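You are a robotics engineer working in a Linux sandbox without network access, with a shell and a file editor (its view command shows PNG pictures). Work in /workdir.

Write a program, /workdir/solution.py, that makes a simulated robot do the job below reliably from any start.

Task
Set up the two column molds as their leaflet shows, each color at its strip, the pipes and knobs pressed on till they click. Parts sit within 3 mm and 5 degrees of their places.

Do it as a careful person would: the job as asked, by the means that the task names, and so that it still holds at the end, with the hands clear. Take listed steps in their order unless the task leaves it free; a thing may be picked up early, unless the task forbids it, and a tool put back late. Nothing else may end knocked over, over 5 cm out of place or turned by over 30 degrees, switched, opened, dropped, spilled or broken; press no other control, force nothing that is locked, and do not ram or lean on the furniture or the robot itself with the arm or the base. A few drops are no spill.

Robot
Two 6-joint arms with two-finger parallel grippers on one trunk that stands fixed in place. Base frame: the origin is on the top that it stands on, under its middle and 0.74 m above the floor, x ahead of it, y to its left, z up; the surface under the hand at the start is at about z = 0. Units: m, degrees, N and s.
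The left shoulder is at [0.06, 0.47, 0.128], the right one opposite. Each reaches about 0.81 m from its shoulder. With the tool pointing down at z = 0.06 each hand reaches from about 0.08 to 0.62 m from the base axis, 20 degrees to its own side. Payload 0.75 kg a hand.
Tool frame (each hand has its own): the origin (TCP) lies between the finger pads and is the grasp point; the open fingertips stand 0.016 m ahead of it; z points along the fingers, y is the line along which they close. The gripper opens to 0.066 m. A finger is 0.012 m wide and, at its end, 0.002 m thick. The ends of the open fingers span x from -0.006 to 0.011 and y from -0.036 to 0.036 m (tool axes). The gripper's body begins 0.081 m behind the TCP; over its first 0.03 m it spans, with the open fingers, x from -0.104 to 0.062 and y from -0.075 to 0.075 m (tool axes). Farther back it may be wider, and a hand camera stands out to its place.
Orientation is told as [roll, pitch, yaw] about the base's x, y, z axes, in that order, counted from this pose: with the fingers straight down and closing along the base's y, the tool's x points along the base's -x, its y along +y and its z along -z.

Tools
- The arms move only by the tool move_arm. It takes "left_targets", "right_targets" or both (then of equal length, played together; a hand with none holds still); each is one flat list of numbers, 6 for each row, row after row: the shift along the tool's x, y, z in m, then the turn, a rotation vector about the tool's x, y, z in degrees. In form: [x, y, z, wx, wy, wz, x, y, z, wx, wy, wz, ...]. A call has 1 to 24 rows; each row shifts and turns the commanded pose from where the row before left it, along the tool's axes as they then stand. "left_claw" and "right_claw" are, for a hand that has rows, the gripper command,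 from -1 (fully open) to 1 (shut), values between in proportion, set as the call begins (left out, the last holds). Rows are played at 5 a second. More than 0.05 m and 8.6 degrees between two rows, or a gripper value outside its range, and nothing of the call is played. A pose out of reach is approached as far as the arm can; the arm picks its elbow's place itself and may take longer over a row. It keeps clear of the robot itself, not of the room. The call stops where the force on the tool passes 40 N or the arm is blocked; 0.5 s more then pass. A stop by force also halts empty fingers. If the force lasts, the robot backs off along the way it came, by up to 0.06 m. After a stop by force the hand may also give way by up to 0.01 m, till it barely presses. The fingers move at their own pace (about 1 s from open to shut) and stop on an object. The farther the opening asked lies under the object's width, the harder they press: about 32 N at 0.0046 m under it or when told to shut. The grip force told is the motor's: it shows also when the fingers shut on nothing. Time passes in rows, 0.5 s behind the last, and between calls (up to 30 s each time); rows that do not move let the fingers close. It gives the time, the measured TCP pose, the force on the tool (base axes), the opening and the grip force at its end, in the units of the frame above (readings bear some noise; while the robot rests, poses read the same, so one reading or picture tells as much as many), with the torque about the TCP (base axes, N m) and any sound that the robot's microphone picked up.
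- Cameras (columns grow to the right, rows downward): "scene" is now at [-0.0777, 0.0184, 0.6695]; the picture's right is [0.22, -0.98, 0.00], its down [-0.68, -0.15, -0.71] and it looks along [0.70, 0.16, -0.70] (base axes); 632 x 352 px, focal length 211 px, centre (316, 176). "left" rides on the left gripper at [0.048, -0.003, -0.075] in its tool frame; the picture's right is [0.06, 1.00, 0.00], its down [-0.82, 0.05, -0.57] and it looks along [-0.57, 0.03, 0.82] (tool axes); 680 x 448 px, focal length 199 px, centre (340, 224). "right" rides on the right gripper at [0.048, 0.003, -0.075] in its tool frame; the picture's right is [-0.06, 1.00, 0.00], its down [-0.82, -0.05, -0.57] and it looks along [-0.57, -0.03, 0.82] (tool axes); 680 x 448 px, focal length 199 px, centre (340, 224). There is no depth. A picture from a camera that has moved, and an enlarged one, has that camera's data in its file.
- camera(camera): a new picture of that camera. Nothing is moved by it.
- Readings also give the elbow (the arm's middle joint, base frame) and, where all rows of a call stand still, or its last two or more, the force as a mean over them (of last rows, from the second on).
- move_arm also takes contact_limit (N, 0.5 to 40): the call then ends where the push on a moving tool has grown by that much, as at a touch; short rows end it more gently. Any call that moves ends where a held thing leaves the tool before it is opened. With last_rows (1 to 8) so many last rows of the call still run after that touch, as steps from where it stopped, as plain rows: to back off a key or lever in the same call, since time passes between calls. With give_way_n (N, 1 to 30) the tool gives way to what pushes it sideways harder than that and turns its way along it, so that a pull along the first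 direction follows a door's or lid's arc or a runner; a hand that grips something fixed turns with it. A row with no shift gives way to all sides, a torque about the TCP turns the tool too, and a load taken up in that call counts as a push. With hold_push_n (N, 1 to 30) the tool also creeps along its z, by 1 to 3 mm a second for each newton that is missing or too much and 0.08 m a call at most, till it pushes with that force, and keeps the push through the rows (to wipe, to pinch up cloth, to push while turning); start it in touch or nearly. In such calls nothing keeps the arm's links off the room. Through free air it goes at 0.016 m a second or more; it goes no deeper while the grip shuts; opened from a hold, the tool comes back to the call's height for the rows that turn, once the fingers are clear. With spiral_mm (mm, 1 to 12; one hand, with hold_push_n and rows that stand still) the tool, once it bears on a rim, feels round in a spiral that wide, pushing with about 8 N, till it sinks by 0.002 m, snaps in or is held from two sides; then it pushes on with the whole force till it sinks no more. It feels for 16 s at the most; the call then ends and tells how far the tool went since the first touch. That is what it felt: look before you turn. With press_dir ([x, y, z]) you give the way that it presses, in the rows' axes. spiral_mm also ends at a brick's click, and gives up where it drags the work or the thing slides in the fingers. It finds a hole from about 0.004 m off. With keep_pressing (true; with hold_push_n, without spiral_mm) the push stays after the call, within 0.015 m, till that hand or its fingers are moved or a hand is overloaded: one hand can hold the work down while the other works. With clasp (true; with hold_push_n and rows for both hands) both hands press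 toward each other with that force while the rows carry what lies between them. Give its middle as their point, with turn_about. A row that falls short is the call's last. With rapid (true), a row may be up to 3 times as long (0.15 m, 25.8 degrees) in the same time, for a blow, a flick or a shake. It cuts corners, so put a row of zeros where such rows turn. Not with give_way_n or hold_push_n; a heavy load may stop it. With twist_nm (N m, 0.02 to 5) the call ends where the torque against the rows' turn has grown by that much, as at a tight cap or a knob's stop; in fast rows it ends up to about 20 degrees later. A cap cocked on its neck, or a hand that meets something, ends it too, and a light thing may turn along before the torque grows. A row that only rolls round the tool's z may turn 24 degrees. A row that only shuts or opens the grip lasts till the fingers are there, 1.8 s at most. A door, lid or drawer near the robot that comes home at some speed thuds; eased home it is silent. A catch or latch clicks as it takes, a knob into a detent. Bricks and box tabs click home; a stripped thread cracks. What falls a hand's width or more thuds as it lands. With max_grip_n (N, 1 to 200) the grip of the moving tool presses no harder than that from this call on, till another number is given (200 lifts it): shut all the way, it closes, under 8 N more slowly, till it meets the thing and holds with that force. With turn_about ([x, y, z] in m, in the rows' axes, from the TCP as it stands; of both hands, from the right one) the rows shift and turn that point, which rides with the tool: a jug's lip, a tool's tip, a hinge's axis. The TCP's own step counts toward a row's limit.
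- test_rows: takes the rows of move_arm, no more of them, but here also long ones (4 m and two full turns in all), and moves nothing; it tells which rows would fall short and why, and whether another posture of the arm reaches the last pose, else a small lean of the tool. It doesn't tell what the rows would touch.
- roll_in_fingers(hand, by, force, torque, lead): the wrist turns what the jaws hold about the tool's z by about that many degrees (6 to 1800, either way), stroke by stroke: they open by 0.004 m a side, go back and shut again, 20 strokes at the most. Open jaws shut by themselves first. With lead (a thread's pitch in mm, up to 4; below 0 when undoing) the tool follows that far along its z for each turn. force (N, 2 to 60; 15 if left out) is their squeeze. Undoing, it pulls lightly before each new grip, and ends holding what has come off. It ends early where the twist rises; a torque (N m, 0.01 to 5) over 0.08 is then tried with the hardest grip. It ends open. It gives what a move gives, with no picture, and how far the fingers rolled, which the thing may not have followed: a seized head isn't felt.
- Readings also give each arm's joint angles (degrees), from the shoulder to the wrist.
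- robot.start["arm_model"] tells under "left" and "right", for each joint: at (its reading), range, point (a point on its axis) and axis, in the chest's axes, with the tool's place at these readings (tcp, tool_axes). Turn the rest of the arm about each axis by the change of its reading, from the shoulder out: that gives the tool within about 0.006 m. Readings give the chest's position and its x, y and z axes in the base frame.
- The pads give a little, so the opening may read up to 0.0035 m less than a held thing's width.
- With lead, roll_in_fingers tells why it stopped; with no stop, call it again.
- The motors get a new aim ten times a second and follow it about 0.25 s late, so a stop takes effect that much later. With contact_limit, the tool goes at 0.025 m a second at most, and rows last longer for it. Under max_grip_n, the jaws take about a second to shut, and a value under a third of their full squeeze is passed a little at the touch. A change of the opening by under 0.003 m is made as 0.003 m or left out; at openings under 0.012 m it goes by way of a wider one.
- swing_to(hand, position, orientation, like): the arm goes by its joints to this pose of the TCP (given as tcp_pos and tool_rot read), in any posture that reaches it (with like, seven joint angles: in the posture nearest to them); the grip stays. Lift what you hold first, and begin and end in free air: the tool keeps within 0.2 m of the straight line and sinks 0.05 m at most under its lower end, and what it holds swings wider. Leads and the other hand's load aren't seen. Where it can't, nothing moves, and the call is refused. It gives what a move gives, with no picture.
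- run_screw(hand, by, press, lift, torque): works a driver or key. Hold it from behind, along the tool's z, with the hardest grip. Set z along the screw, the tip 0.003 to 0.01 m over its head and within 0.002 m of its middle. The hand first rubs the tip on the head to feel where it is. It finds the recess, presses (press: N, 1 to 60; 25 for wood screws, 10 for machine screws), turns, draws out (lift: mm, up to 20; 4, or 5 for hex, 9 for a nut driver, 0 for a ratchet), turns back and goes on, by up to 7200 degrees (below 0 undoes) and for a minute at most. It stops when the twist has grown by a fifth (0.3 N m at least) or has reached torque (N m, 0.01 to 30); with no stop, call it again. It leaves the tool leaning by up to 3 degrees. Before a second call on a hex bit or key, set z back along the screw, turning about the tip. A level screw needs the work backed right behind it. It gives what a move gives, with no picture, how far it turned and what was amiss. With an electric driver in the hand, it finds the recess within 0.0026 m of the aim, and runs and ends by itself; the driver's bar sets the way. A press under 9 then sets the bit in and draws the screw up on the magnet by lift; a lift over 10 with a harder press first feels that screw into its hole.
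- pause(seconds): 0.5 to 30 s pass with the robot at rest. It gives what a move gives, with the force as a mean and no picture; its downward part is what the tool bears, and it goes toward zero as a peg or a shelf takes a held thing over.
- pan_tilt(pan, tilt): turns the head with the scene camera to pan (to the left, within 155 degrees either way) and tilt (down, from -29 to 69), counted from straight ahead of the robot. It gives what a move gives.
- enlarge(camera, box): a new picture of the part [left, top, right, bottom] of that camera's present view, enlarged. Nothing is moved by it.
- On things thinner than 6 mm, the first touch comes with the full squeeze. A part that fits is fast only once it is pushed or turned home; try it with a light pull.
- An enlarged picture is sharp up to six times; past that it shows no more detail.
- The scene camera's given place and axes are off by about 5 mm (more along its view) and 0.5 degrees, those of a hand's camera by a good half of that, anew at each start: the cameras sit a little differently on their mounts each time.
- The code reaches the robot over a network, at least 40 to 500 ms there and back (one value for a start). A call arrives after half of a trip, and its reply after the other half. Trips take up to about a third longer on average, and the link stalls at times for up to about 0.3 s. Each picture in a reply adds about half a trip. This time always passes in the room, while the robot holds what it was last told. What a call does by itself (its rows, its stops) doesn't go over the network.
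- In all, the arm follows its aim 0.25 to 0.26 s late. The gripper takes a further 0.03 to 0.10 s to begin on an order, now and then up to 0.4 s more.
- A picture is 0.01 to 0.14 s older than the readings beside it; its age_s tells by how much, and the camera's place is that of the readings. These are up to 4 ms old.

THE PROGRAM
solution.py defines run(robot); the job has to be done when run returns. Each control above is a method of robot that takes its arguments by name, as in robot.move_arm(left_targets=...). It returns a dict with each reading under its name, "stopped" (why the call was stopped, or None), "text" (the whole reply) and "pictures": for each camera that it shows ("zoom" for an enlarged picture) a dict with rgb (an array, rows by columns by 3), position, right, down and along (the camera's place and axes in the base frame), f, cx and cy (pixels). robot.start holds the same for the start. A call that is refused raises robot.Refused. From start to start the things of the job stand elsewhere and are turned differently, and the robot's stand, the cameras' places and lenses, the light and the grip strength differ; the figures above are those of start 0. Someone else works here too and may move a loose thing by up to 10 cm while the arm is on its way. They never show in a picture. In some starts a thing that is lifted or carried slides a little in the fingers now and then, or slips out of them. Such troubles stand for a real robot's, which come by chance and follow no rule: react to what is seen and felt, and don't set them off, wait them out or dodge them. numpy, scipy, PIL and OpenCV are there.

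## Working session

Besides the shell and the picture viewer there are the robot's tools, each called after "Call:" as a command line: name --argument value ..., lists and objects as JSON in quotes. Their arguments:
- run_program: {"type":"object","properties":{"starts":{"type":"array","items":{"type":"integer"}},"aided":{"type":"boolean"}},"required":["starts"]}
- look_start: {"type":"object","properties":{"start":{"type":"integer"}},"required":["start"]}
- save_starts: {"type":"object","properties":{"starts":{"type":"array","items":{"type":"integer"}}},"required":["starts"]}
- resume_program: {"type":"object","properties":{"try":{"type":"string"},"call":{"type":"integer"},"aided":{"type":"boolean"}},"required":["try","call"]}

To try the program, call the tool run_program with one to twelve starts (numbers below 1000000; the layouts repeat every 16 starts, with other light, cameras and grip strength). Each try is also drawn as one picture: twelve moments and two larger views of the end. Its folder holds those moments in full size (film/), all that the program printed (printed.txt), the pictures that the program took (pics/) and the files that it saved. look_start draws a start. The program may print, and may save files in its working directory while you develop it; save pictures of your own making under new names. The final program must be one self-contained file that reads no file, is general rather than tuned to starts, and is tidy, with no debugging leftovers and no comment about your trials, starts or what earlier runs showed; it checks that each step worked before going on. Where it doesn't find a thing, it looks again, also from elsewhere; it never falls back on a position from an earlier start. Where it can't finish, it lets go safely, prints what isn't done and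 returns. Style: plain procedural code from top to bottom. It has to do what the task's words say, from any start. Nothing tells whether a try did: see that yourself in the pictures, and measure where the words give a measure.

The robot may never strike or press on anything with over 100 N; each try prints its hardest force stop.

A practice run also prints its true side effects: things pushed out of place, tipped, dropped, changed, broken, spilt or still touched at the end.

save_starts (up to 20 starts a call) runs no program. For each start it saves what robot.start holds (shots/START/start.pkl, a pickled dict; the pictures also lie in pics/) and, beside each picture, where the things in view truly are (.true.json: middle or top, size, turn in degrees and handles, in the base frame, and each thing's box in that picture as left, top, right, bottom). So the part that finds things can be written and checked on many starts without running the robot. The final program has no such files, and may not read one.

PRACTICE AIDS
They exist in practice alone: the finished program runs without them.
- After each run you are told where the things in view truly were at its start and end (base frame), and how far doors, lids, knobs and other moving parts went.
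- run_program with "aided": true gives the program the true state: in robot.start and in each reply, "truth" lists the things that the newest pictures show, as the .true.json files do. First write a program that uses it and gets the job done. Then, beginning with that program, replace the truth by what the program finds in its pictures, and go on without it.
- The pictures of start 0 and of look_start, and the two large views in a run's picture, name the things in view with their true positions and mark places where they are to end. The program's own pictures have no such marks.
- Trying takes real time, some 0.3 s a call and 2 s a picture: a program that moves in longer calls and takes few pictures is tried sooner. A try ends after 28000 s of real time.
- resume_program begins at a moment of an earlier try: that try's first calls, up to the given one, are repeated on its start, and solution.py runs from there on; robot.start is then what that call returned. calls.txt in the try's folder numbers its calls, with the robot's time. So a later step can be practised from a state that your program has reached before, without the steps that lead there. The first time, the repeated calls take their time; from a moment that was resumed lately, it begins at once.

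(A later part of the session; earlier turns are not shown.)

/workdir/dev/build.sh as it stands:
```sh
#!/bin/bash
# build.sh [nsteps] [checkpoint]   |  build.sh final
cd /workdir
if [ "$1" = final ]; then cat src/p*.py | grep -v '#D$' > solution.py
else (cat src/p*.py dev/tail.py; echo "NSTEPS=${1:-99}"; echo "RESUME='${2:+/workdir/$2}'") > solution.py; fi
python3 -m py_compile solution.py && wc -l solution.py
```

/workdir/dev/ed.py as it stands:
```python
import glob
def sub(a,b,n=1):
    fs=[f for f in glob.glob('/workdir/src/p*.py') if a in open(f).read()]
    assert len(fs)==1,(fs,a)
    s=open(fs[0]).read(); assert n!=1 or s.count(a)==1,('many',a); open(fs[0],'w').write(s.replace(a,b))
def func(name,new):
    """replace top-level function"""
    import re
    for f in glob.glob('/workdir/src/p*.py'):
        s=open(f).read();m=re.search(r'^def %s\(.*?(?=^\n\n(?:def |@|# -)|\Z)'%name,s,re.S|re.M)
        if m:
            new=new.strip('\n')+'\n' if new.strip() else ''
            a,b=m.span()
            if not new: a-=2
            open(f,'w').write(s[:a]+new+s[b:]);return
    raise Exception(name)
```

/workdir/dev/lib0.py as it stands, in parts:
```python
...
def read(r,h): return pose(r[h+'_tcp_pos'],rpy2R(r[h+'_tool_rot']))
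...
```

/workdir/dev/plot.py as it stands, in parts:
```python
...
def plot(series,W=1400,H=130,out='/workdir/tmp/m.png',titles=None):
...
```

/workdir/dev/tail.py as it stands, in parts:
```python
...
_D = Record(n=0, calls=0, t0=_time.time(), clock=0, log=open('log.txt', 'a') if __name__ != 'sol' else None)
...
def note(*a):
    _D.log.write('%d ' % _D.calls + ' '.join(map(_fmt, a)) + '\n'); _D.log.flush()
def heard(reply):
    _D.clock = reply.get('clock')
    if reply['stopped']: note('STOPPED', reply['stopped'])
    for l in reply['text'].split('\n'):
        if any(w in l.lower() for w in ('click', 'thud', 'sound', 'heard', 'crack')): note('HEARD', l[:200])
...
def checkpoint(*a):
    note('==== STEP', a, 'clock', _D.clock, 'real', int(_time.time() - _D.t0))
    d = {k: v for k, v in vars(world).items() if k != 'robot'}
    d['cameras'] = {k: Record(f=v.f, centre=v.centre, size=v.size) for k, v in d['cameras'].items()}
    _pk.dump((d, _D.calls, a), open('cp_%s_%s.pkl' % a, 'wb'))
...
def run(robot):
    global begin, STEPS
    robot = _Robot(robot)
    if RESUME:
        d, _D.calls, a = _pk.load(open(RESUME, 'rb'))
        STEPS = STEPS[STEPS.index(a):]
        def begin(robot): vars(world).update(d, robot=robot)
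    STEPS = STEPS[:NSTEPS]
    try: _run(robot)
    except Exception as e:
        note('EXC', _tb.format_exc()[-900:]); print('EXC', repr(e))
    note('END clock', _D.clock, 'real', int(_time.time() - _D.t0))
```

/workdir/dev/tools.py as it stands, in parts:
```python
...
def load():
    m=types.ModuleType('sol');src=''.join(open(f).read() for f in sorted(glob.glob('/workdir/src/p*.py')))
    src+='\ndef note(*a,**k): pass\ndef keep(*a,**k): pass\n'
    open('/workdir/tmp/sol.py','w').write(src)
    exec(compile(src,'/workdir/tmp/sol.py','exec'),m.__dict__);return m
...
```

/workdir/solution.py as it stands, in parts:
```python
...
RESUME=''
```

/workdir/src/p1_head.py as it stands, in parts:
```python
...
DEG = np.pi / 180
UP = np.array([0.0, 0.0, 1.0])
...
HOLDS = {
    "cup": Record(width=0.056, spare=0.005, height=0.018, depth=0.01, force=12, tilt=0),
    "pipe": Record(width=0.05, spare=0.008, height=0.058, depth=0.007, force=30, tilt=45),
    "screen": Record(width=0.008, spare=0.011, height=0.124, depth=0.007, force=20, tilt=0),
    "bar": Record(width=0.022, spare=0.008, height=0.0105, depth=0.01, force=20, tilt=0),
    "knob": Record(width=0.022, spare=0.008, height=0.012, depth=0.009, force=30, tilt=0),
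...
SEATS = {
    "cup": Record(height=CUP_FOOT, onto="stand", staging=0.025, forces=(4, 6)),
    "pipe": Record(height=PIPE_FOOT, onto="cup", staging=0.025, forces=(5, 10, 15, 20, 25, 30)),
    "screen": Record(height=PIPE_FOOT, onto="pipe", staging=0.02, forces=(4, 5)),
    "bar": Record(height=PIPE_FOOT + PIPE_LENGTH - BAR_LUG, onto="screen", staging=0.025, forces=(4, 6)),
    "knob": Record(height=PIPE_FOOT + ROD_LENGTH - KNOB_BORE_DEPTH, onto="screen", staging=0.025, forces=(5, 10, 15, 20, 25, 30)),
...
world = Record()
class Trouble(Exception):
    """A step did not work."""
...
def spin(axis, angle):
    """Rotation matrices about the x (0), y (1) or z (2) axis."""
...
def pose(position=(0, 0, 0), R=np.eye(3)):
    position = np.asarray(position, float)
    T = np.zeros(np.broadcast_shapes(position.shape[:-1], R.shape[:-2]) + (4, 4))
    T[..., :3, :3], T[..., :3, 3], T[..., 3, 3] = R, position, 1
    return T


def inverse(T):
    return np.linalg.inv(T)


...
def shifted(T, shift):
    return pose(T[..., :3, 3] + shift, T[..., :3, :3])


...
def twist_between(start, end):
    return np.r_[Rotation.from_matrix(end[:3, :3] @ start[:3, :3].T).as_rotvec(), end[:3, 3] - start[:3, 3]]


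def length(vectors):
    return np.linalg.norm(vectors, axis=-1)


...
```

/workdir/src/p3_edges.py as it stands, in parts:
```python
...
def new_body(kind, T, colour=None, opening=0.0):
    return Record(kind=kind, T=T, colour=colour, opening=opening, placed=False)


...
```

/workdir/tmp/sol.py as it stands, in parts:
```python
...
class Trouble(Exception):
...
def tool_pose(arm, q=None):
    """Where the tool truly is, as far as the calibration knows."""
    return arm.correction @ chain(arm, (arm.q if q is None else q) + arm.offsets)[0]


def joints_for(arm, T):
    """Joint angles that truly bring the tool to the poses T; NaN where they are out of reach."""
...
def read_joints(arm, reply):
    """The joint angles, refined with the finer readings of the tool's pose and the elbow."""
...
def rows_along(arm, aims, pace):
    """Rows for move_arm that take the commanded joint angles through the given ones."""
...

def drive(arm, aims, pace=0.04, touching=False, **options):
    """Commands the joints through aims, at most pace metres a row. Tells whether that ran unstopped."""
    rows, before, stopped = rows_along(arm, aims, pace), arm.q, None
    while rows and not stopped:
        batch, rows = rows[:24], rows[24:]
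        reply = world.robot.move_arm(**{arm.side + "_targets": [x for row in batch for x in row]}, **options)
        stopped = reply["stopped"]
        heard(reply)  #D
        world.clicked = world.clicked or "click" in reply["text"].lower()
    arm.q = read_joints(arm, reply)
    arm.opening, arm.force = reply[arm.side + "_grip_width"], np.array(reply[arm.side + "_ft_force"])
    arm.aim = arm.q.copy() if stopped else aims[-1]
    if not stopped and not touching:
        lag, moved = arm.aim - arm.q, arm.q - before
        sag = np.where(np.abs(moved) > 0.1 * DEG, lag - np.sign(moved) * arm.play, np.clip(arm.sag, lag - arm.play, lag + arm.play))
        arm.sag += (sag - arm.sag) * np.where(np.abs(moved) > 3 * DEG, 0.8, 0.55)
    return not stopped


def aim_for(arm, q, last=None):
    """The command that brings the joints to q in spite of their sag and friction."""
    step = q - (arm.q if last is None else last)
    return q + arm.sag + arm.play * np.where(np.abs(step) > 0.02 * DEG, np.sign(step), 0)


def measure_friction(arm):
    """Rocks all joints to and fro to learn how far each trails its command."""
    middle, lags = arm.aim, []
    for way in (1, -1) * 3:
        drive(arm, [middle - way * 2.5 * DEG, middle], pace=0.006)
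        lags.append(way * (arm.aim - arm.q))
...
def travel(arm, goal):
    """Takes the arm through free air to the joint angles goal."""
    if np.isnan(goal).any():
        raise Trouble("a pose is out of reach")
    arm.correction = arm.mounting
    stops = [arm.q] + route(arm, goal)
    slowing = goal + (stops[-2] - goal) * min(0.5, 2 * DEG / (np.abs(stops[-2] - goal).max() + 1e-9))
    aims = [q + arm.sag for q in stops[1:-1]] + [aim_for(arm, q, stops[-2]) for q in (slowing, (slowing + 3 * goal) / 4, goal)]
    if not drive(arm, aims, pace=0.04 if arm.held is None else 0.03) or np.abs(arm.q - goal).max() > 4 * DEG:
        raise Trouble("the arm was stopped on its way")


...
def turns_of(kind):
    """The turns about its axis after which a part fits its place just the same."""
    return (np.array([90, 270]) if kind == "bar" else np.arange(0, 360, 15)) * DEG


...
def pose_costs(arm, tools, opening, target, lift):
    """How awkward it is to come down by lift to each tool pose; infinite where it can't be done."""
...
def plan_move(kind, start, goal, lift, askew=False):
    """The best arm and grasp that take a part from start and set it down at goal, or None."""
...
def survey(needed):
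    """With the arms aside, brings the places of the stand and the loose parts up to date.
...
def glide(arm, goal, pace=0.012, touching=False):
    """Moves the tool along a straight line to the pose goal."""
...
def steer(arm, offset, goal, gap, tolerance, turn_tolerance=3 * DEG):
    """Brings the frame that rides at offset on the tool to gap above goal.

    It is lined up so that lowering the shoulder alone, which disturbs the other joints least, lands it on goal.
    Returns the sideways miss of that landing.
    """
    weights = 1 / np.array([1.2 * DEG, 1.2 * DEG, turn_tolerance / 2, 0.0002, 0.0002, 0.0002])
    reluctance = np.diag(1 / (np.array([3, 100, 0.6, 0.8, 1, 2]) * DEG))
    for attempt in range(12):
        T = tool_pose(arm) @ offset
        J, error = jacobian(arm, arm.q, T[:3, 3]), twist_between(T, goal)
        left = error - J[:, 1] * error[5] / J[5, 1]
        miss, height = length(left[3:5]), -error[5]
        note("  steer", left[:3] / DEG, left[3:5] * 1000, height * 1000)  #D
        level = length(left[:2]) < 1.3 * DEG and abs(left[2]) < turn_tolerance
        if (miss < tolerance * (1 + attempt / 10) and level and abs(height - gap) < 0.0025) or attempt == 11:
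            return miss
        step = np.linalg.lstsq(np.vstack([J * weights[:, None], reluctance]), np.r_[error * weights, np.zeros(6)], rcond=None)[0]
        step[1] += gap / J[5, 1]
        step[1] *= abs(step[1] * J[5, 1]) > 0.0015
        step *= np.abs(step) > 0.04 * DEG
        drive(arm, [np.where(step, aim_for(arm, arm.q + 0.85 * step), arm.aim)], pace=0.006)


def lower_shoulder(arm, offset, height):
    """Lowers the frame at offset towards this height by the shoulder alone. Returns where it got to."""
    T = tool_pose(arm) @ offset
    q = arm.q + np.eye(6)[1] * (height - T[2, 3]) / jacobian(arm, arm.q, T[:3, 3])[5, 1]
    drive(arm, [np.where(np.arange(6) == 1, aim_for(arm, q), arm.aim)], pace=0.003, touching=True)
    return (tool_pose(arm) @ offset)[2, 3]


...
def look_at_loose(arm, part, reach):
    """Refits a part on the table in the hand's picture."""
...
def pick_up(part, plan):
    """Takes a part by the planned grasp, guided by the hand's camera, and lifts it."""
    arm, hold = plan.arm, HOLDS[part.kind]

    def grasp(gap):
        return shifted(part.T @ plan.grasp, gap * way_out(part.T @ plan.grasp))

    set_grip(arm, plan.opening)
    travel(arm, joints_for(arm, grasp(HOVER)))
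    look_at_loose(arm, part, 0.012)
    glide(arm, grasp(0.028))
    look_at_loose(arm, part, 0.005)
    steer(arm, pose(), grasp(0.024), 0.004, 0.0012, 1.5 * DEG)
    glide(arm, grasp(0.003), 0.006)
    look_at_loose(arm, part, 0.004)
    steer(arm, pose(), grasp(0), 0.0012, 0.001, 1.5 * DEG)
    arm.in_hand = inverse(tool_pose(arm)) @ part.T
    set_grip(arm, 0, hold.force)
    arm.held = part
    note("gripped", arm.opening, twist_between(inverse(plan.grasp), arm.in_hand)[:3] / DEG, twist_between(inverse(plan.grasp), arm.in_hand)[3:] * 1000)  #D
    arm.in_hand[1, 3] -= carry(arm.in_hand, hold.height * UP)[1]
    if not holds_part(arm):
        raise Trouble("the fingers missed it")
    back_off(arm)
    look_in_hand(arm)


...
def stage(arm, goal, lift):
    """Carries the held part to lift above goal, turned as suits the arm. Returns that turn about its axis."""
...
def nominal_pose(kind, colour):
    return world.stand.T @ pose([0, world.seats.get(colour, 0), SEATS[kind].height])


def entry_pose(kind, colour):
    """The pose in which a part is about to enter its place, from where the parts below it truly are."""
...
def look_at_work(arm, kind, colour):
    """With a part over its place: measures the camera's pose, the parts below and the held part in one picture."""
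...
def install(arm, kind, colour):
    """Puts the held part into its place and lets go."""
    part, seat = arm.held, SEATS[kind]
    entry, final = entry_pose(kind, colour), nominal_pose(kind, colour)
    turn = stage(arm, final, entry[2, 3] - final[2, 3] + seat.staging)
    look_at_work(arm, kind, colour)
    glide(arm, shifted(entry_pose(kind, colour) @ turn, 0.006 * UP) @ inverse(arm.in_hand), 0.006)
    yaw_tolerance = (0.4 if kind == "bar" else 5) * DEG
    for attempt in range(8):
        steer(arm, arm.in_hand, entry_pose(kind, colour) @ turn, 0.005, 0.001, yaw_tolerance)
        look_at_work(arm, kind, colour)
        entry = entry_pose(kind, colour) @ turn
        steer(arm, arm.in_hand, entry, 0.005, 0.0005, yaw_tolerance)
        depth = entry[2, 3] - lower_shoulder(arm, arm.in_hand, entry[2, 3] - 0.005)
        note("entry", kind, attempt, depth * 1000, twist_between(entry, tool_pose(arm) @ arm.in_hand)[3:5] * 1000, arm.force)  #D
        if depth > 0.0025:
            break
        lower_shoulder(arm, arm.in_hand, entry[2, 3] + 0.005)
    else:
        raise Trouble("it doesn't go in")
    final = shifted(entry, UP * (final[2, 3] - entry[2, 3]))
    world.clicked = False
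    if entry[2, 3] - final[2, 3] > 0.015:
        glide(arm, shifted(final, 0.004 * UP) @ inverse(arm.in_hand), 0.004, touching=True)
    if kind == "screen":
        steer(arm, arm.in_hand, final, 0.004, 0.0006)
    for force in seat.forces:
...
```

```bash
cd /workdir && grep -v "calibrated\|search" runs/012_start5/log.txt | cut -c1-150 | sed -n '3,4p;14,140p'
```

```text
8 stand [0.372 0.104 -0.000] 0.99 [0.006 0.003 -0.002 -0.000 -0.001 -0.002] {'pink': np.float64(0.046), 'blue': np.float64(-0.046)}
17 ==== STEP (cup blue) clock 6.30 real 14
37 sight [0.004 -0.162 0.050] [-0.6 -0.1 -1.0] ((stand 596 0.99))
39 sight [-0.368 -0.031 -0.155] [1.4 -0.5 0.4] ((stand 456 0.97))
41 sight [-0.016 0.084 -0.133] [-0.243 -0.187 0.082] ((stand 594 1.00))
44 look cup [-0.124 -0.083 0.068] [-0.202 -0.466 0.505] 0.98 0.98 263
46 look cup [-0.056 -0.086 0.105] [0.026 -0.099 0.096] 0.96 0.98 248
46   steer [-0.524 -0.504 0.149] [0.228 -0.327] 4.25
48 look cup [-0.028 -0.010 -0.116] [-0.107 -0.245 -0.184] 0.527 0.98 230
48   steer [-0.561 -0.440 0.114] [0.67 -0.58] 3.54
49 gripped 0.055 [0.147 -0.144 -0.115] [-0.0 -0.1 3.5]
51 in hand cup [-0.165 -0.090 -0.001] [0.1 -0.1 -1.1] 0.97 234 0.055
53 sight [0.040 -0.042 0.078] [-0.005 0.403 -0.071] ((stand 227 0.94))
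53 in hand cup [0.065 0.144 -0.000] [0.113 -0.011 -0.042] 0.98 233 0.055
54   steer [-0.80 -0.45 -0.24] [-0.6 -4.3] 3.50
55   steer [-0.194 -0.225 0.001] [-1.6 -1.5] 2.70
56   steer [-0.093 -0.121 0.080] [-1.0 -0.2] 2.87
57 sight [0.026 0.011 -0.034] [0.074 -0.052 0.000] ((stand 247 1.00))
57 in hand cup [0.007 0.087 0.001] [0.026 -0.006 -0.066] 0.97 231 0.055
57   steer [-0.179 -0.202 0.115] [-1.0 -0.2] 2.91
58   steer [-0.162 0.068 0.073] [-0.303 -0.161] 1.17
59   steer [-0.162 -0.163 -0.002] [0.81 -0.33] 1.48
60   steer [-0.041 -0.089 0.060] [0.462 0.566] 3.48
61   steer [0.001 -0.091 0.041] [0.385 0.380] 4.10
62 entry cup 0 -2.28 [1.5 -0.8] [-3.2 2.9 -0.6]
63   steer [-0.125 0.013 -0.047] [-1.6 0.2] 4.64
64   steer [-0.517 -0.313 -0.096] [-0.1 -1.3] 5.47
65   steer [-0.299 -0.161 -0.087] [0.61 -0.52] 5.30
66 sight [0.006 -0.008 0.001] [0.006 0.064 -0.353] ((stand 246 0.99))
66 in hand cup [0.018 0.039 0.000] [0.022 -0.031 -0.036] 0.97 231 0.055
66   steer [-0.292 -0.172 -0.087] [0.586 -0.541] 4.99
67   steer [-0.292 -0.173 -0.087] [0.62 -0.59] 5.08
68   steer [-0.291 -0.176 -0.085] [0.66 -0.55] 5.28
69   steer [-0.063 -0.000 0.225] [0.082 0.393] 5.19
70 entry cup 1 -1.58 [0.4 -1.1] [0.9 -0.5 1.7]
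71   steer [-0.167 -0.076 -0.045] [0.42 -0.61] 1.87
72   steer [-0.068 0.139 0.157] [-0.5 0.9] 4.75
73 sight [-0.014 0.000 0.079] [-0.042 -0.466 0.148] ((stand 238 0.97))
73 in hand cup [-0.061 -0.056 0.001] [-0.019 0.019 0.016] 0.98 231 0.055
73   steer [-0.070 0.213 0.080] [-0.5 1.3] 4.89
74   steer [-0.078 0.028 0.048] [0.40 0.74] 5.07
75   steer [-0.125 0.004 0.078] [0.334 0.121] 4.64
76 entry cup 2 -1.15 [-0.8 1.5] [0.0 0.6 1.5]
77   steer [-0.406 -0.229 -0.232] [1.0 -2.3] 4.38
78   steer [0.006 0.130 -0.223] [-0.61 -0.48] 6.40
79 sight [0.003 0.023 -0.081] [-0.059 0.173 -0.018] ((stand 239 0.99))
79 in hand cup [0.042 0.020 -0.000] [0.002 -0.017 0.023] 0.98 231 0.055
79   steer [0.023 0.067 -0.142] [-0.452 -0.588] 6.34
80   steer [0.078 0.057 -0.148] [-0.514 -0.276] 6.78
81   steer [0.136 0.053 0.169] [0.1 1.4] 8.87
82   steer [-0.272 -0.287 -0.060] [1.5 -0.9] 7.17
83   steer [-0.061 -0.177 0.002] [-0.9 -0.0] 7.76
84   steer [-0.138 -0.242 -0.062] [-0.83 -0.47] 6.91
85   steer [-0.230 -0.250 -0.036] [-0.2 -1.0] 5.44
86   steer [-0.169 -0.224 -0.093] [0.572 -0.587] 3.83
87 entry cup 3 3.66 [-0.9 0.3] [-0.2 0.6 1.5]
88   press 4 [0.206 0.081 0.121] [-0.9 0.5 2.4] [2.0 -1.3 1.7] False
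89   press 6 [0.273 0.188 0.169] [-0.6 1.0 -0.1] [0.8 -0.9 10.4] False
93 sight [0.053 -0.009 0.013] [-0.129 0.244 0.508] ((stand 341 0.95) (cup 189 0.96))
93 placed cup blue [-0.52 0.89 0.85] 0.332 0.96
93 ==== STEP (cup pink) clock 120.00 real 92
97 follow [0.000 0.000 0.000 0.000 -0.000 -0.000] 0.99
97 plan cup pink left 15.00 3.83 True
100 look cup [-0.073 0.010 -0.250] [0.3 -0.8 1.6] 0.82 0.98 250
102 look cup [-0.029 -0.017 -0.108] [-0.05 0.49 -0.76] 0.84 0.96 194
102   steer [-1.3 -0.2 -0.5] [1.5 -3.6] -1.46
103   steer [0.014 0.254 -0.408] [-0.469 0.326] 2.74
105 look cup [-0.006 -0.015 0.042] [0.155 -0.093 -0.055] 0.86 0.97 190
105   steer [-0.395 0.038 -0.100] [0.53 -0.65] 9.40
106   steer [-0.011 0.135 0.301] [0.6 1.7] 7.88
107   steer [-0.419 -0.072 0.001] [1.7 -1.0] 0.409
108   steer [-0.012 0.195 0.012] [0.34 0.69] 0.629
109 gripped 0.055 [-0.210 0.019 -0.069] [-1.0 0.0 0.4]
111 in hand cup [0.193 0.265 0.050] [-0.341 -0.246 -0.133] 0.98 186 0.055
113 sight [0.138 0.022 0.036] [-0.3 1.1 0.1] ((stand 139 0.99))
113 in hand cup [0.042 -0.093 0.011] [-0.016 -0.021 -0.095] 0.98 186 0.055
114   steer [-0.23 -0.67 -0.02] [1.0 0.4] 11.11
115   steer [-0.178 -0.178 -0.132] [-0.210 -0.161] 7.33
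116 sight [-0.069 -0.047 0.006] [0.218 -0.438 0.122] ((stand 176 0.98))
116 in hand cup [0.120 -0.461 0.032] [-0.115 -0.040 0.050] 0.96 185 0.055
116   steer [0.298 0.102 -0.137] [-0.558 0.506] 7.41
117   steer [0.113 -0.038 -0.244] [-0.7 -0.9] 6.22
118   steer [-0.150 0.047 -0.203] [-0.0 -1.1] 5.23
119   steer [0.139 0.027 0.149] [-0.74 0.38] 5.78
120   steer [-0.104 -0.138 0.080] [0.473 -0.474] 5.65
121 entry cup 0 1.29 [-0.78 0.77] [1.1 -2.4 4.6]
122   steer [-0.390 -0.194 0.209] [1.1 -1.2] -0.373
123   steer [-0.058 -0.070 0.163] [-0.10 0.73] 1.13
124   steer [-0.105 -0.056 0.178] [-0.24 0.62] 1.59
125   steer [-0.235 -0.209 0.163] [0.272 0.050] 2.88
126 sight [-0.035 0.023 0.062] [-0.006 -0.094 -0.153] ((stand 182 0.98))
126 in hand cup [-0.1 2.6 -0.0] [0.79 0.04 -0.05] 0.97 200 0.055
126   steer [-2.1 -2.0 0.1] [0.83 -0.38] 2.99
127   steer [-2.1 -1.8 -0.2] [0.77 -0.64] 3.76
128   steer [-1.8 -1.5 -0.2] [0.354 -0.268] 5.33
129   steer [-1.6 -1.4 -0.2] [-0.168 0.191] 5.19
130   steer [-1.6 -1.4 -0.2] [-0.044 -0.084] 5.51
131   steer [-1.5 -1.3 -0.2] [0.365 -0.174] 4.11
132   steer [-1.4 -1.3 -0.1] [0.326 -0.162] 4.11
133   steer [-0.9 -0.8 -0.0] [-0.26 0.63] 4.39
134 entry cup 1 -0.77 [0.305 -0.498] [-1.2 -0.3 0.8]
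135   steer [-1.0 -0.8 0.3] [-0.004 -0.035] 4.50
136 sight [-0.036 -0.020 0.020] [0.132 0.155 -0.163] ((stand 178 0.99))
136 in hand cup [0.029 0.257 0.009] [0.110 -0.021 -0.040] 0.95 198 0.055
136   steer [-1.1 -1.0 0.3] [-0.111 -0.167] 4.42
137   steer [-1.0 -0.9 0.3] [-0.498 0.236] 4.49
138   steer [-1.0 -0.9 0.3] [-0.252 -0.253] 3.74
139   steer [-1.0 -0.9 0.3] [-0.326 -0.333] 3.78
140   steer [-1.0 -0.9 0.1] [-0.032 -0.357] 4.27
141   steer [-1.0 -0.9 0.2] [0.083 -0.150] 4.47
142   steer [-0.80 -0.51 0.12] [-0.487 -0.087] 3.52
143 entry cup 2 -0.258 [-0.423 -0.533] [-0.4 1.5 1.0]
144   steer [-0.68 -0.73 0.02] [1.3 -0.0] 5.25
145   steer [-0.56 -0.63 0.06] [0.76 0.41] 6.32
146 sight [-0.014 -0.023 -0.065] [-0.056 -0.049 -0.025] ((stand 177 0.99))
146 in hand cup [0.100 -0.094 0.021] [-0.022 -0.001 0.028] 0.97 197 0.055
146   steer [-0.40 -0.61 0.13] [0.77 0.53] 6.28
147   steer [-0.081 -0.430 0.093] [-0.212 0.487] 5.94
148 entry cup 3 1.81 [0.069 0.536] [-1.4 2.6 -0.6]
149   steer [-0.282 -0.413 -0.087] [-0.171 -0.566] 2.88
150 sight [0.035 0.043 -0.011] [-0.072 0.052 0.338] ((stand 181 0.99))
150 in hand cup [-0.048 0.162 -0.008] [0.048 -0.005 -0.021] 0.96 198 0.055
150   steer [-0.497 -0.566 -0.073] [0.08 -0.77] 3.22
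151   steer [-0.403 -0.474 -0.073] [-0.277 -0.469] 5.15
152 entry cup 4 -0.91 [0.28 -0.66] [0.4 -0.6 2.0]
153   steer [-0.386 -0.362 0.055] [0.311 -0.160] 4.16
154 sight [-0.009 -0.020 0.029] [-0.032 -0.164 -0.347] ((stand 179 0.99))
154 in hand cup [-0.039 -0.116 -0.009] [-0.012 0.036 -0.019] 0.94 197 0.055
154   steer [-0.294 -0.204 0.026] [0.209 0.047] 3.84
```

```bash
cd /workdir && python3 - <<'E'
import sys;sys.path.insert(0,'dev')
from ed import *
sub('''    yaw_tolerance = (0.4''','''    world.turn = turn; checkpoint("in", kind + str(colour))  #D
    yaw_tolerance = (0.4''')
s=open('dev/tail.py').read()
s=s.replace('''    if RESUME:
        d, _D.calls, a = _pk.load(open(RESUME, 'rb'))
''','''    if RESUME:
        d, _D.calls, a = _pk.load(open(RESUME, 'rb'))
        if 'experiment' in globals():
            vars(world).update(d, robot=robot)
            try: experiment(robot)
            except Exception as e: note('EXC', _tb.format_exc()[-900:]); print('EXC', repr(e))
            return
''')
open('dev/tail.py','w').write(s)
s=open('dev/build.sh').read()
s=s.replace('cat src/p*.py dev/tail.py;','cat src/p*.py dev/tail.py $3;')
open('dev/build.sh','w').write(s)
E
cat > dev/x1.py <<'E'
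def seek(arm, force, width):
    tool = tool_pose(arm)
    reply = world.robot.move_arm(**{arm.side + "_targets": [0.0] * 12}, hold_push_n=force, spiral_mm=width, press_dir=(-tool[2, :3]).tolist())
    arm.q = read_joints(arm, reply); arm.aim = arm.q.copy()
    arm.opening, arm.force = reply[arm.side + "_grip_width"], np.array(reply[arm.side + "_ft_force"])
    note('SEEK', reply['clock'], reply['stopped'], [l for l in reply['text'].split('\n') if not l.startswith(('left_', 'right_', 'chest', 'head', 'clock'))])
    return reply
def experiment(robot):
    kind, colour = 'cup', 'pink'
    survey([])
    part = [p for p in world.parts if p.kind == kind and not p.placed][0]; world.part = part
    goal = nominal_pose(kind, colour)
    plan = plan_move(kind, part.T, goal, 0.035); arm = plan.arm
    pick_up(part, plan)
    turn = stage(arm, goal, 0.035)
    for off in [(0, 0), (1.5, 0), (0, 1.5), (-1.5, 0), (0, -1.5), (2, 2)]:
        look_at_work(arm, kind, colour)
        entry = entry_pose(kind, colour) @ turn
        glide(arm, shifted(entry, [off[0] / 1000, off[1] / 1000, 0.006]) @ inverse(arm.in_hand), 0.006)
        steer(arm, arm.in_hand, shifted(entry, [off[0] / 1000, off[1] / 1000, 0]), 0.004, 0.001, 5 * DEG)
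        note('clock', _D.clock)
        seek(arm, 6, 4)
        note('after', off, twist_between(entry, tool_pose(arm) @ arm.in_hand)[:3] / DEG, twist_between(entry, tool_pose(arm) @ arm.in_hand)[3:] * 1000, arm.force)
        look_at_work(arm, kind, colour)
        note('seen', twist_between(entry, tool_pose(arm) @ arm.in_hand)[:3] / DEG, twist_between(entry, tool_pose(arm) @ arm.in_hand)[3:] * 1000)
        q0 = arm.q
        drive(arm, [arm.aim], touching=True)
        note('still', (arm.q - q0) / DEG, arm.force)
        glide(arm, shifted(tool_pose(arm), 0.025 * UP), 0.005)
E
dev/build.sh 4 runs/012_start5/cp_cup_pink.pkl dev/x1.py; grep -n "^93\|^94" runs/012_start5/calls.txt | head -3; head -3 runs/012_start5/calls.txt | cut -c1-150
```

```text
1567 solution.py
93:93 120.1 s enlarge
94:94 124.2 s move_arm
1 3.6 s move_arm
2 6.3 s move_arm
3 7.5 s pan_tilt
```

Call:
resume_program --try "012_start5" --call 93 --aided true

```text
start 5: the program ran to its end; ended at 279 s after 74 calls; force stops 0; side effects: column foot1 is still touched; picture: runs/013_start5/film.png
truly, at the start (base frame, m): pipe end cup middle [0.335, 0.248, 0.012], turned -157.0 degrees; pink flower screen middle [0.266, 0.149, 0.071], turned -15.0 degrees; pipe end cup middle [0.26, -0.125, 0.012], turned -130.0 degrees; blue star screen middle [0.125, 0.113, 0.071], turned 162.0 degrees; wooden guide bar middle [0.471, 0.107, 0.008], turned 71.0 degrees; clear mold pipe middle [0.46, 0.33, 0.025], turned 178.0 degrees; pink pull knob middle [0.266, 0.068, 0.01], turned -2.0 degrees; clear mold pipe middle [0.377, -0.08, 0.025], turned -8.0 degrees; blue pull knob middle [0.199, -0.034, 0.01], turned 166.0 degrees; column mold stand middle [0.365, 0.1, 0.011],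 turned -90.0 degrees; heart block middle [0.375, -0.2, 0.014], turned -93.0 degrees; letter n block middle [0.305, -0.2, 0.014], turned -94.0 degrees; letter o block middle [0.375, -0.255, 0.014], turned -87.0 degrees; letter p block middle [0.305, -0.255, 0.014], turned -85.0 degrees; column mold leaflet middle [0.629, 0.1, 0.133], turned -90.0 degrees; red clamp nut middle [0.27, -0.35, 0.007], turned 0.0 degrees
truly, at the end (base frame, m): pipe end cup middle [0.362, 0.057, 0.024], turned -153.0 degrees; pink flower screen middle [0.266, 0.149, 0.071], turned -15.0 degrees; pipe end cup middle [0.355, 0.149, 0.053], turned 117.0 degrees; blue star screen middle [0.125, 0.113, 0.071], turned 162.0 degrees; wooden guide bar middle [0.471, 0.107, 0.008], turned 71.0 degrees; clear mold pipe middle [0.46, 0.33, 0.025], turned 178.0 degrees; pink pull knob middle [0.266, 0.068, 0.01], turned -2.0 degrees; clear mold pipe middle [0.377, -0.08, 0.025], turned -8.0 degrees; blue pull knob middle [0.199, -0.034, 0.01], turned 166.0 degrees; column mold stand middle [0.359, 0.102, 0.011], turned -86.0 degrees; column mold leaflet middle [0.629, 0.1, 0.133], turned -90.0 degrees; embosser bed middle [0.365, -0.39, 0.022], turned -90.0 degrees; heart block middle [0.375, -0.2, 0.014], turned -93.0 degrees; letter n block middle [0.305, -0.2, 0.014], turned -94.0 degrees; clamp frame middle [0.47, -0.39, 0.005], turned -90.0 degrees; red clamp nut middle [0.27, -0.43, 0.007], turned 0.0 degrees
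```

```bash
cd /workdir && grep -v "steer\|look\|sight" runs/013_start5/log.txt | cut -c1-420
```

```text
97 follow [0.000 0.000 0.000 0.000 -0.000 -0.000] 0.98
107 gripped 0.055 [-0.001 -0.174 0.039] [-2.2 0.7 3.1]
109 in hand cup [0.102 -0.123 0.028] [-0.7 -0.2 -2.0] 0.99 190 0.055
112 in hand cup [-0.186 -0.014 -0.051] [0.016 0.069 -0.060] 0.96 187 0.055
118 clock 154.40
119 SEEK 172.20 None (left joints allow a turn about the tool's z of: [170.0, -170.0] the left tool went since the first touch: [-0.0017, 0.0024, -0.0065])
119 after (0 0) [-1.3 -0.5 -0.4] [0.4 -0.4 -7.0] [1.0 -3.3 7.4]
120 in hand cup [-0.3 -8.9 -0.1] [-1.6 0.1 -4.1] 1.00 191 0.055
120 seen [-7.3 -6.9 -0.3] [2.2 -2.2 -3.2]
121 still [0.000 -0.013 0.013 -0.000 -0.007 0.000] [0.7 -2.5 7.9]
123 in hand cup [-0.4 -1.4 -0.2] [-0.424 0.157 -0.068] 1.00 193 0.055
126 clock 178.90
127 SEEK 186.10 stopped in row 2 (left hand): it sank and bears again, or is held from two sides; the commanded pose is now the measured one (left joints allow a turn about the tool's z of: [170.0, -170.0] the left tool went since the first touch: [-0.0023, 0.0005, -0.0095] stopped in row 2 (left hand): it sank and bears again, or is held from two sides; the commanded pose is now the measured one)
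127 after (1.50 0) [0.575 0.512 0.242] [-0.9 0.6 -10.2] [-2.9 3.5 -2.0]
128 in hand cup [0.0 -1.2 0.0] [0.1 -0.0 -1.0] 1.00 183 0.055
128 seen [-0.181 -0.276 0.282] [-0.7 0.8 -8.9]
129 still [-0.000 -0.010 -0.012 0.000 0.018 0.000] [-2.9 2.9 -0.9]
131 in hand cup [0.072 -0.290 0.038] [-0.101 -0.040 0.056] 1.00 194 0.055
135 clock 193.40
136 SEEK 211.80 None (left joints allow a turn about the tool's z of: [170.0, -170.0] the left tool went since the first touch: [-0.0006, 0.0, -0.0003])
136 after (0 1.50) [-0.1 -0.9 2.5] [-1.3 0.8 -9.1] [13.1 -9.7 5.6]
137 in hand cup [0.079 0.067 0.040] [0.183 0.024 -0.208] 1.00 185 0.055
137 seen [-0.1 -0.8 2.3] [-0.6 0.6 -9.0]
138 still [0.011 -0.005 0.020 0.013 0.010 0.100] [12.9 -10.4 5.0]
140 in hand cup [0.052 -0.328 0.028] [-0.195 -0.056 -0.156] 1.00 196 0.055
145 clock 219.60
146 SEEK 225.10 stopped in row 2 (left hand): it sank and bears again, or is held from two sides; the commanded pose is now the measured one (left joints allow a turn about the tool's z of: [170.0, -170.0] the left tool went since the first touch: [-0.0025, 0.0018, -0.0051] stopped in row 2 (left hand): it sank and bears again, or is held from two sides; the commanded pose is now the measured one)
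146 after (-1.50 0) [-1.0 -1.3 0.5] [0.8 -3.0 -4.1] [-2.4 3.9 -0.4]
147 in hand cup [-2.3 12.8 -0.8] [5.0 0.6 -1.4] 0.95 194 0.055
147 seen [9.3 5.6 -1.1] [3.3 -0.7 1.3]
148 still [-0.000 0.012 -0.055 -0.000 0.023 0.001] [-3.3 3.8 -0.3]
150 in hand cup [-0.15 0.75 -0.05] [0.292 0.022 -0.001] 0.97 183 0.055
154 clock 232.80
155 SEEK 250.20 None (left joints allow a turn about the tool's z of: [170.0, -170.0] the left tool went since the first touch: [-0.0049, 0.0048, -0.007])
155 after (0 -1.50) [-0.8 -1.4 1.4] [-2.3 1.6 -3.9] [6.8 -3.6 4.4]
156 in hand cup [-0.1 1.8 -0.1] [0.557 0.206 -0.342] 0.79 224 0.055
156 seen [1.0 -0.1 1.0] [-3.0 2.4 -5.9]
157 still [-0.039 -0.040 0.039 0.031 -0.019 -0.022] [7.4 -3.3 4.9]
159 in hand cup [-0.127 0.188 -0.029] [0.086 0.034 0.041] 0.79 221 0.055
163 clock 257.30
164 SEEK 275.50 None (left joints allow a turn about the tool's z of: [170.0, -170.0] the left tool went since the first touch: [-0.0044, 0.0012, -0.0034])
164 after (2 2) [-1.7 -1.7 4.8] [-1.4 0.3 -6.2] [6.6 -5.3 7.1]
165 in hand cup [-0.239 -0.132 -0.050] [0.20 0.04 -0.72] 0.80 221 0.055
165 seen [-1.6 -1.9 4.7] [-1.2 0.5 -5.3]
166 still [-0.004 -0.007 -0.000 -0.010 0.016 -0.099] [7.3 -5.0 6.1]
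```

```bash
cd /workdir && cat dev/plot.py && cat > dev/x2.py <<'E'
def experiment(robot):
    kind, colour = 'cup', 'pink'
    survey([])
    part = [p for p in world.parts if p.kind == kind and not p.placed][0]; world.part = part
    goal = nominal_pose(kind, colour)
    plan = plan_move(kind, part.T, goal, 0.035); arm = plan.arm
    pick_up(part, plan)
    turn = stage(arm, goal, 0.045)
    R = []
    def go(j, d, pace=0.006):
        drive(arm, [arm.aim + np.eye(6)[j] * d * DEG], pace, touching=True); R.append(np.r_[arm.aim, arm.q] / DEG)
    go(0, 0)
    for j, d, seq in ((1, 0.2, (6, -14, 14)), (2, 0.15, (8, -14, 8)), (4, 0.1, (8, -14, 8)), (3, 0.1, (8, -14, 8)), (0, 0.1, (6, -10, 6))):
        for n in seq:
            for i in range(abs(n)): go(j, d * np.sign(n))
    for d in (-3, 3, -3, 3, -3, 3): go(1, d, 0.003)
    np.save('R.npy', np.array(R))
E
dev/build.sh 4 runs/012_start5/cp_cup_pink.pkl dev/x2.py
```

```text
import cv2,numpy as np
def plot(series,W=1400,H=130,out='/workdir/tmp/m.png',titles=None):
    ims=[]
    for k,ys in enumerate(series):
        im=np.full((H,W,3),255,np.uint8);lo=min(y.min() for y in ys);hi=max(y.max() for y in ys)+1e-9
        for y,c in zip(ys,[(200,0,0),(0,0,220),(0,150,0)]):
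            P=np.c_[np.linspace(5,W-5,len(y)),H-5-(y-lo)/(hi-lo)*(H-10)].astype(np.int32)
            cv2.polylines(im,[P],False,c,1,cv2.LINE_AA)
            for p in P: cv2.circle(im,tuple(map(int,p)),1,c,-1)
        cv2.putText(im,'%s %.2f..%.2f'%(titles[k] if titles else k,lo,hi),(5,12),0,0.45,(0,0,0));im[-1]=0;ims.append(im)
    cv2.imwrite(out,np.vstack(ims))
1555 solution.py
```

Call:
resume_program --try "012_start5" --call 93

```text
start 5: the program ran to its end; ended at 295 s after 184 calls; force stops 0; side effects: column foot1 is still touched; picture: runs/014_start5/film.png
truly, at the start (base frame, m): pipe end cup middle [0.335, 0.248, 0.012], turned -157.0 degrees; pink flower screen middle [0.266, 0.149, 0.071], turned -15.0 degrees; pipe end cup middle [0.26, -0.125, 0.012], turned -130.0 degrees; blue star screen middle [0.125, 0.113, 0.071], turned 162.0 degrees; wooden guide bar middle [0.471, 0.107, 0.008], turned 71.0 degrees; clear mold pipe middle [0.46, 0.33, 0.025], turned 178.0 degrees; pink pull knob middle [0.266, 0.068, 0.01], turned -2.0 degrees; clear mold pipe middle [0.377, -0.08, 0.025], turned -8.0 degrees; blue pull knob middle [0.199, -0.034, 0.01], turned 166.0 degrees; column mold stand middle [0.365, 0.1, 0.011], turned -90.0 degrees; heart block middle [0.375, -0.2, 0.014], turned -93.0 degrees; letter n block middle [0.305, -0.2, 0.014], turned -94.0 degrees; letter o block middle [0.375, -0.255, 0.014], turned -87.0 degrees; letter p block middle [0.305, -0.255, 0.014], turned -85.0 degrees; column mold leaflet middle [0.629, 0.1, 0.133], turned -90.0 degrees; red clamp nut middle [0.27, -0.35, 0.007], turned 0.0 degrees
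truly, at the end (base frame, m): pipe end cup middle [0.365, 0.055, 0.024], turned -157.0 degrees; pink flower screen middle [0.266, 0.149, 0.071], turned -15.0 degrees; pipe end cup middle [0.361, 0.147, 0.069], turned 110.0 degrees; blue star screen middle [0.125, 0.113, 0.071], turned 162.0 degrees; wooden guide bar middle [0.471, 0.107, 0.008], turned 71.0 degrees; clear mold pipe middle [0.46, 0.33, 0.025], turned 178.0 degrees; pink pull knob middle [0.266, 0.068, 0.01], turned -2.0 degrees; clear mold pipe middle [0.377, -0.08, 0.025], turned -8.0 degrees; blue pull knob middle [0.199, -0.034, 0.01], turned 166.0 degrees; column mold stand middle [0.365, 0.1, 0.011], turned -90.0 degrees; column mold leaflet middle [0.629, 0.1, 0.133], turned -90.0 degrees; embosser bed middle [0.365, -0.39, 0.022], turned -90.0 degrees; heart block middle [0.375, -0.2, 0.014], turned -93.0 degrees; letter n block middle [0.305, -0.2, 0.014], turned -94.0 degrees; clamp frame middle [0.47, -0.39, 0.005], turned -90.0 degrees; red clamp nut middle [0.27, -0.43, 0.007], turned 0.0 degrees
```

```bash
cd /workdir && python3 - <<'E'
import sys;sys.path.insert(0,'dev')
from plot import *
R=np.load('runs/014_start5/R.npy');print(R[0].round(2))
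A=R[:,:6]-R[0,:6];Q=R[:,6:]-R[0,:6]
plot([[A[:,j],Q[:,j]] for j in range(5)],W=1600,H=240,titles=['q1','q2','q3','q4','q5'])
E
```

```text
[46.21 30.7  72.37  1.53 91.45 -1.88 46.2  31.83 71.91  1.55 91.58 -1.89]
```

View /workdir/tmp/m.png

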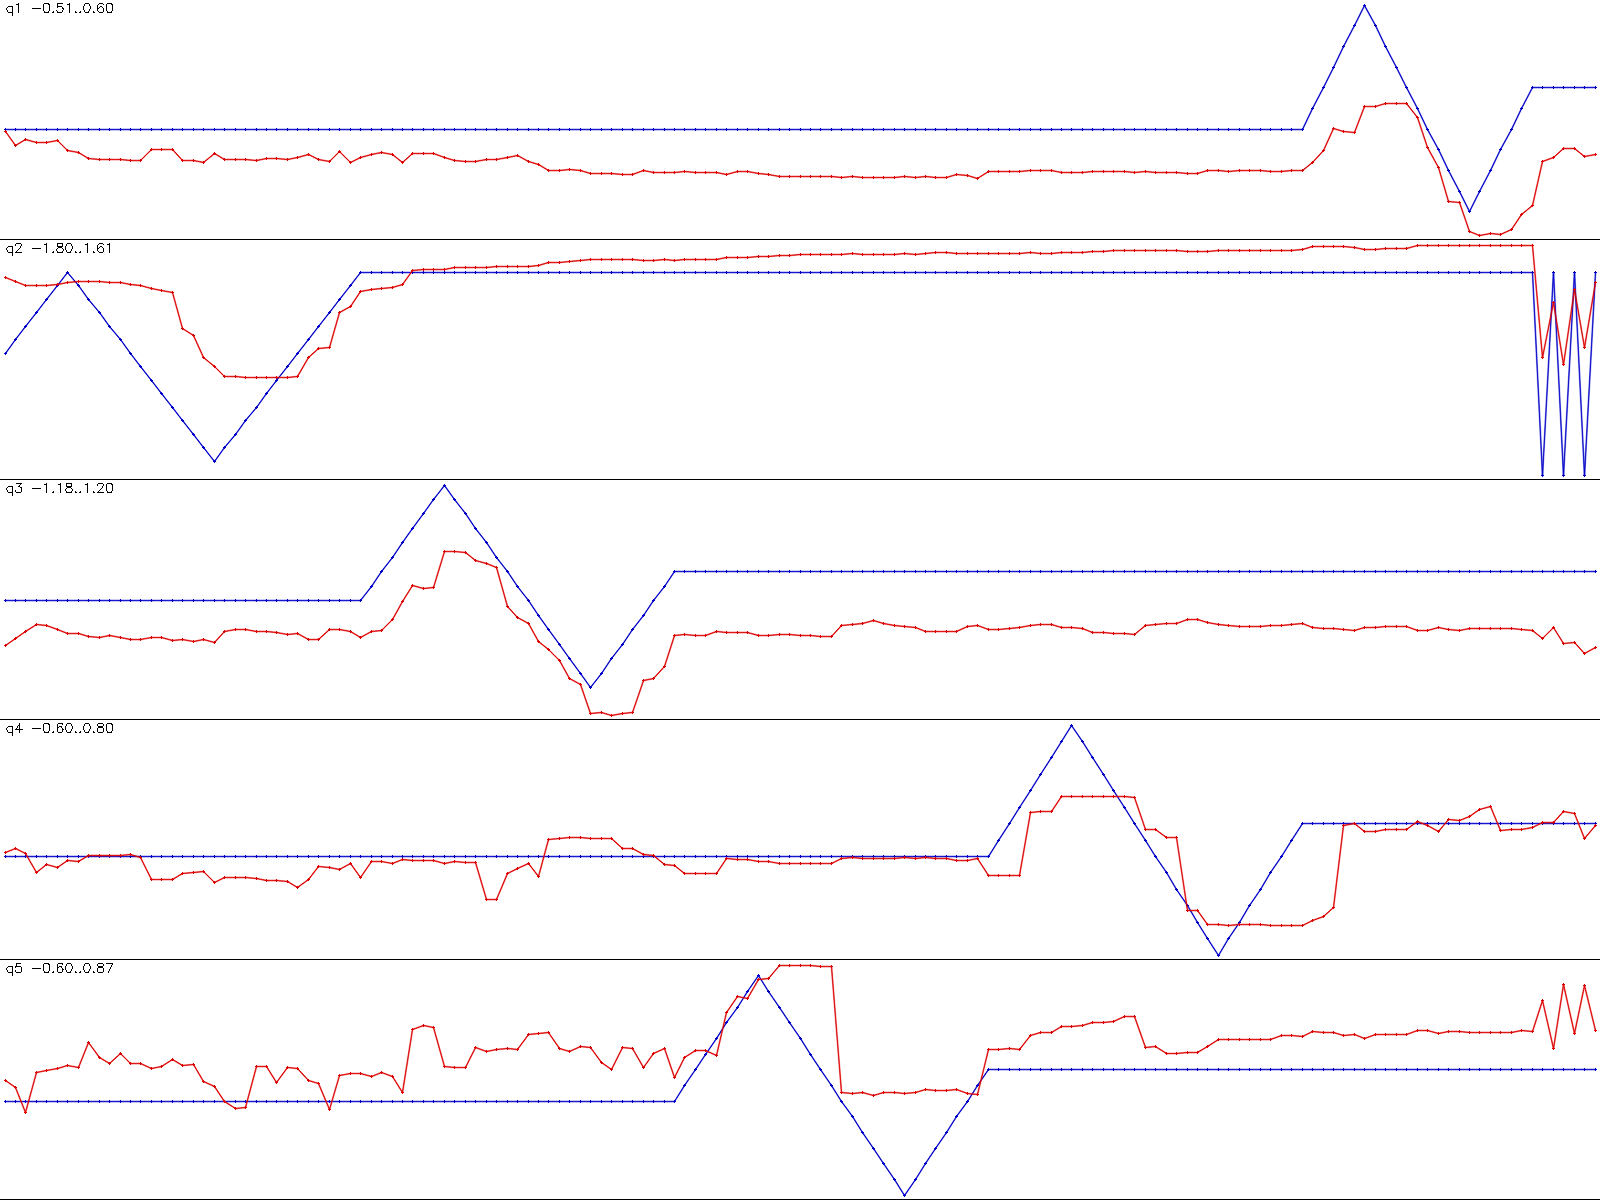

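```bash
cd /workdir
python3 - <<'E'
import sys;sys.path.insert(0,'dev')
from ed import *
func('drive','''
def drive(arm, aims, pace=0.04, touching=False, **options):
    """Commands the joints through aims, at most pace metres a row. Tells whether that ran unstopped."""
    rows, before, aimed, stopped = rows_along(arm, aims, pace), arm.q, arm.aim, None
    while rows and not stopped:
        batch, rows = rows[:24], rows[24:]
        reply = world.robot.move_arm(**{arm.side + "_targets": [x for row in batch for x in row]}, **options)
        stopped = reply["stopped"]
        heard(reply)  #D
        world.clicked = world.clicked or "click" in reply["text"].lower()
    arm.q = read_joints(arm, reply)
    arm.opening, arm.force = reply[arm.side + "_grip_width"], np.array(reply[arm.side + "_ft_force"])
    arm.aim = arm.q.copy() if stopped else aims[-1]
    if not stopped and not touching:
        learn_lag(arm, arm.q - before, arm.aim - aimed)
    return not stopped


def learn_lag(arm, moved, asked):
    """Updates how far the joints trail their command: by sag, plus play in the direction of motion.

    The shoulder's friction grows with the reach, so its lag is learnt for each direction alone.
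    """
    excess = arm.aim - arm.q - arm.sag
    way = np.where(np.abs(moved) > 0.1 * DEG, np.sign(moved), np.sign(excess) * (np.abs(excess) > arm.play))
    surprise = (excess - way * arm.play) * np.abs(way) * np.where(np.abs(moved) > 3 * DEG, 0.8, 0.55)
    surprise[1] = 0.4 * (excess - way * arm.play)[1] * (way[1] * asked[1] > 0.2 * DEG)
    arm.sag += surprise
    arm.play[1] = max(arm.play[1] + way[1] * surprise[1], 0.2 * DEG)
''')
sub('''    aims = [q + arm.sag for q in stops[1:-1]] + [aim_for(arm, q, stops[-2]) for q in (slowing, (slowing + 3 * goal) / 4, goal)]
    if not drive(arm, aims, pace=0.04 if arm.held is None else 0.03) or np.abs(arm.q - goal).max() > 4 * DEG:
        raise Trouble("the arm was stopped on its way")
''','''    pace = 0.04 if arm.held is None else 0.03
    under_way = len(stops) == 2 or drive(arm, [q + arm.sag for q in stops[1:-1]], pace, touching=True)
    arrived = under_way and drive(arm, [aim_for(arm, q) for q in (slowing, (slowing + 3 * goal) / 4, goal)], pace)
    if not arrived or np.abs(arm.q - goal).max() > 4 * DEG:
        raise Trouble("the arm was stopped on its way")
''')
sub('''        level = length(left[:2]) < 1.3 * DEG and abs(left[2]) < turn_tolerance
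        if (miss < tolerance * (1 + attempt / 10) and level and abs(height - gap) < 0.0025) or attempt == 11:''','''        level = length(left[:2]) < 1.3 * DEG * (1 + attempt / 5) and abs(left[2]) < turn_tolerance
        if (miss < tolerance * (1 + attempt / 5) and level and abs(height - gap) < 0.0025) or attempt == 11:''')
sub('abs(step[1] * J[5, 1]) > 0.0015','abs(step[1] * J[5, 1]) > 0.002')
func('stage','''
def stage(arm, goal, lift, slant=0.0):
    """Carries the held part to lift above goal, turned as suits the arm. Returns that turn, in the part's frame.

    A slant about the pinch lets one edge dip into a hole first, which then guides the rest like a funnel.
    """
    part, hold = arm.held, HOLDS[arm.held.kind]
    pinch = pose(R=spin(2, np.arctan2(-arm.in_hand[1, 0], arm.in_hand[1, 1])))
    slants = [pinch @ pose([-0.011 * angle, 0, 0], spin(1, angle)) @ inverse(pinch) for angle in {slant, -slant}]
    turns = np.concatenate([pose(R=spin(2, turns_of(part.kind) - turns_of(part.kind)[0])) @ T for T in slants])
    tools = goal @ turns @ inverse(arm.in_hand)
    costs = pose_costs(arm, tools, hold.width + 2 * hold.spare, new_body(part.kind, goal), lift)
    if not np.isfinite(costs.min()):
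        raise Trouble("it can't be set down as it is held")
    travel(arm, joints_for(arm, shifted(tools[costs.argmin()], lift * UP)))
    return turns[costs.argmin()]
''')
sub('''seat.staging)
    look_at_work''','''seat.staging, seat.slant)
    look_at_work''')
sub('onto="stand", staging=0.025, forces=(4, 6))','onto="stand", staging=0.025, slant=5 * DEG, forces=(4,))')
sub('onto="cup", staging=0.025,','onto="cup", staging=0.025, slant=0,')
sub('onto="pipe", staging=0.02,','onto="pipe", staging=0.02, slant=0,')
sub('onto="screen", staging=0.025,','onto="screen", staging=0.025, slant=0,',2)
sub('''@ turn, 0.006 * UP) @ inverse(arm.in_hand), 0.006)''','''@ turn, 0.009 * UP) @ inverse(arm.in_hand), 0.006)''')
sub('''        steer(arm, arm.in_hand, entry_pose(kind, colour) @ turn, 0.005, 0.001, yaw_tolerance)
        look_at_work(arm, kind, colour)
        entry = entry_pose(kind, colour) @ turn
        steer(arm, arm.in_hand, entry, 0.005, 0.0005, yaw_tolerance)
''','''        look_at_work(arm, kind, colour)
        entry = entry_pose(kind, colour) @ turn
        steer(arm, arm.in_hand, entry, 0.006, 0.0006, yaw_tolerance)
''')
sub('''        lower_shoulder(arm, arm.in_hand, entry[2, 3] + 0.005)
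''','''        lower_shoulder(arm, arm.in_hand, entry[2, 3] + 0.012)
''')
sub('''    look_at_loose(arm, part, 0.005)
    steer(arm, pose(), grasp(0.024), 0.004, 0.0012, 1.5 * DEG)
    glide(arm, grasp(0.003), 0.006)
    look_at_loose(arm, part, 0.004)
    steer(arm, pose(), grasp(0), 0.0012, 0.001, 1.5 * DEG)
''','''    look_at_loose(arm, part, 0.005)
    steer(arm, pose(), grasp(0.022), 0.002, 0.0015, 1.5 * DEG)
    glide(arm, grasp(0.005), 0.006)
    look_at_loose(arm, part, 0.004)
    steer(arm, pose(), grasp(0), 0, 0.0012, 1.5 * DEG)
''')
E
dev/build.sh 4 runs/012_start5/cp_cup_pink.pkl
```

```text
1555 solution.py
```

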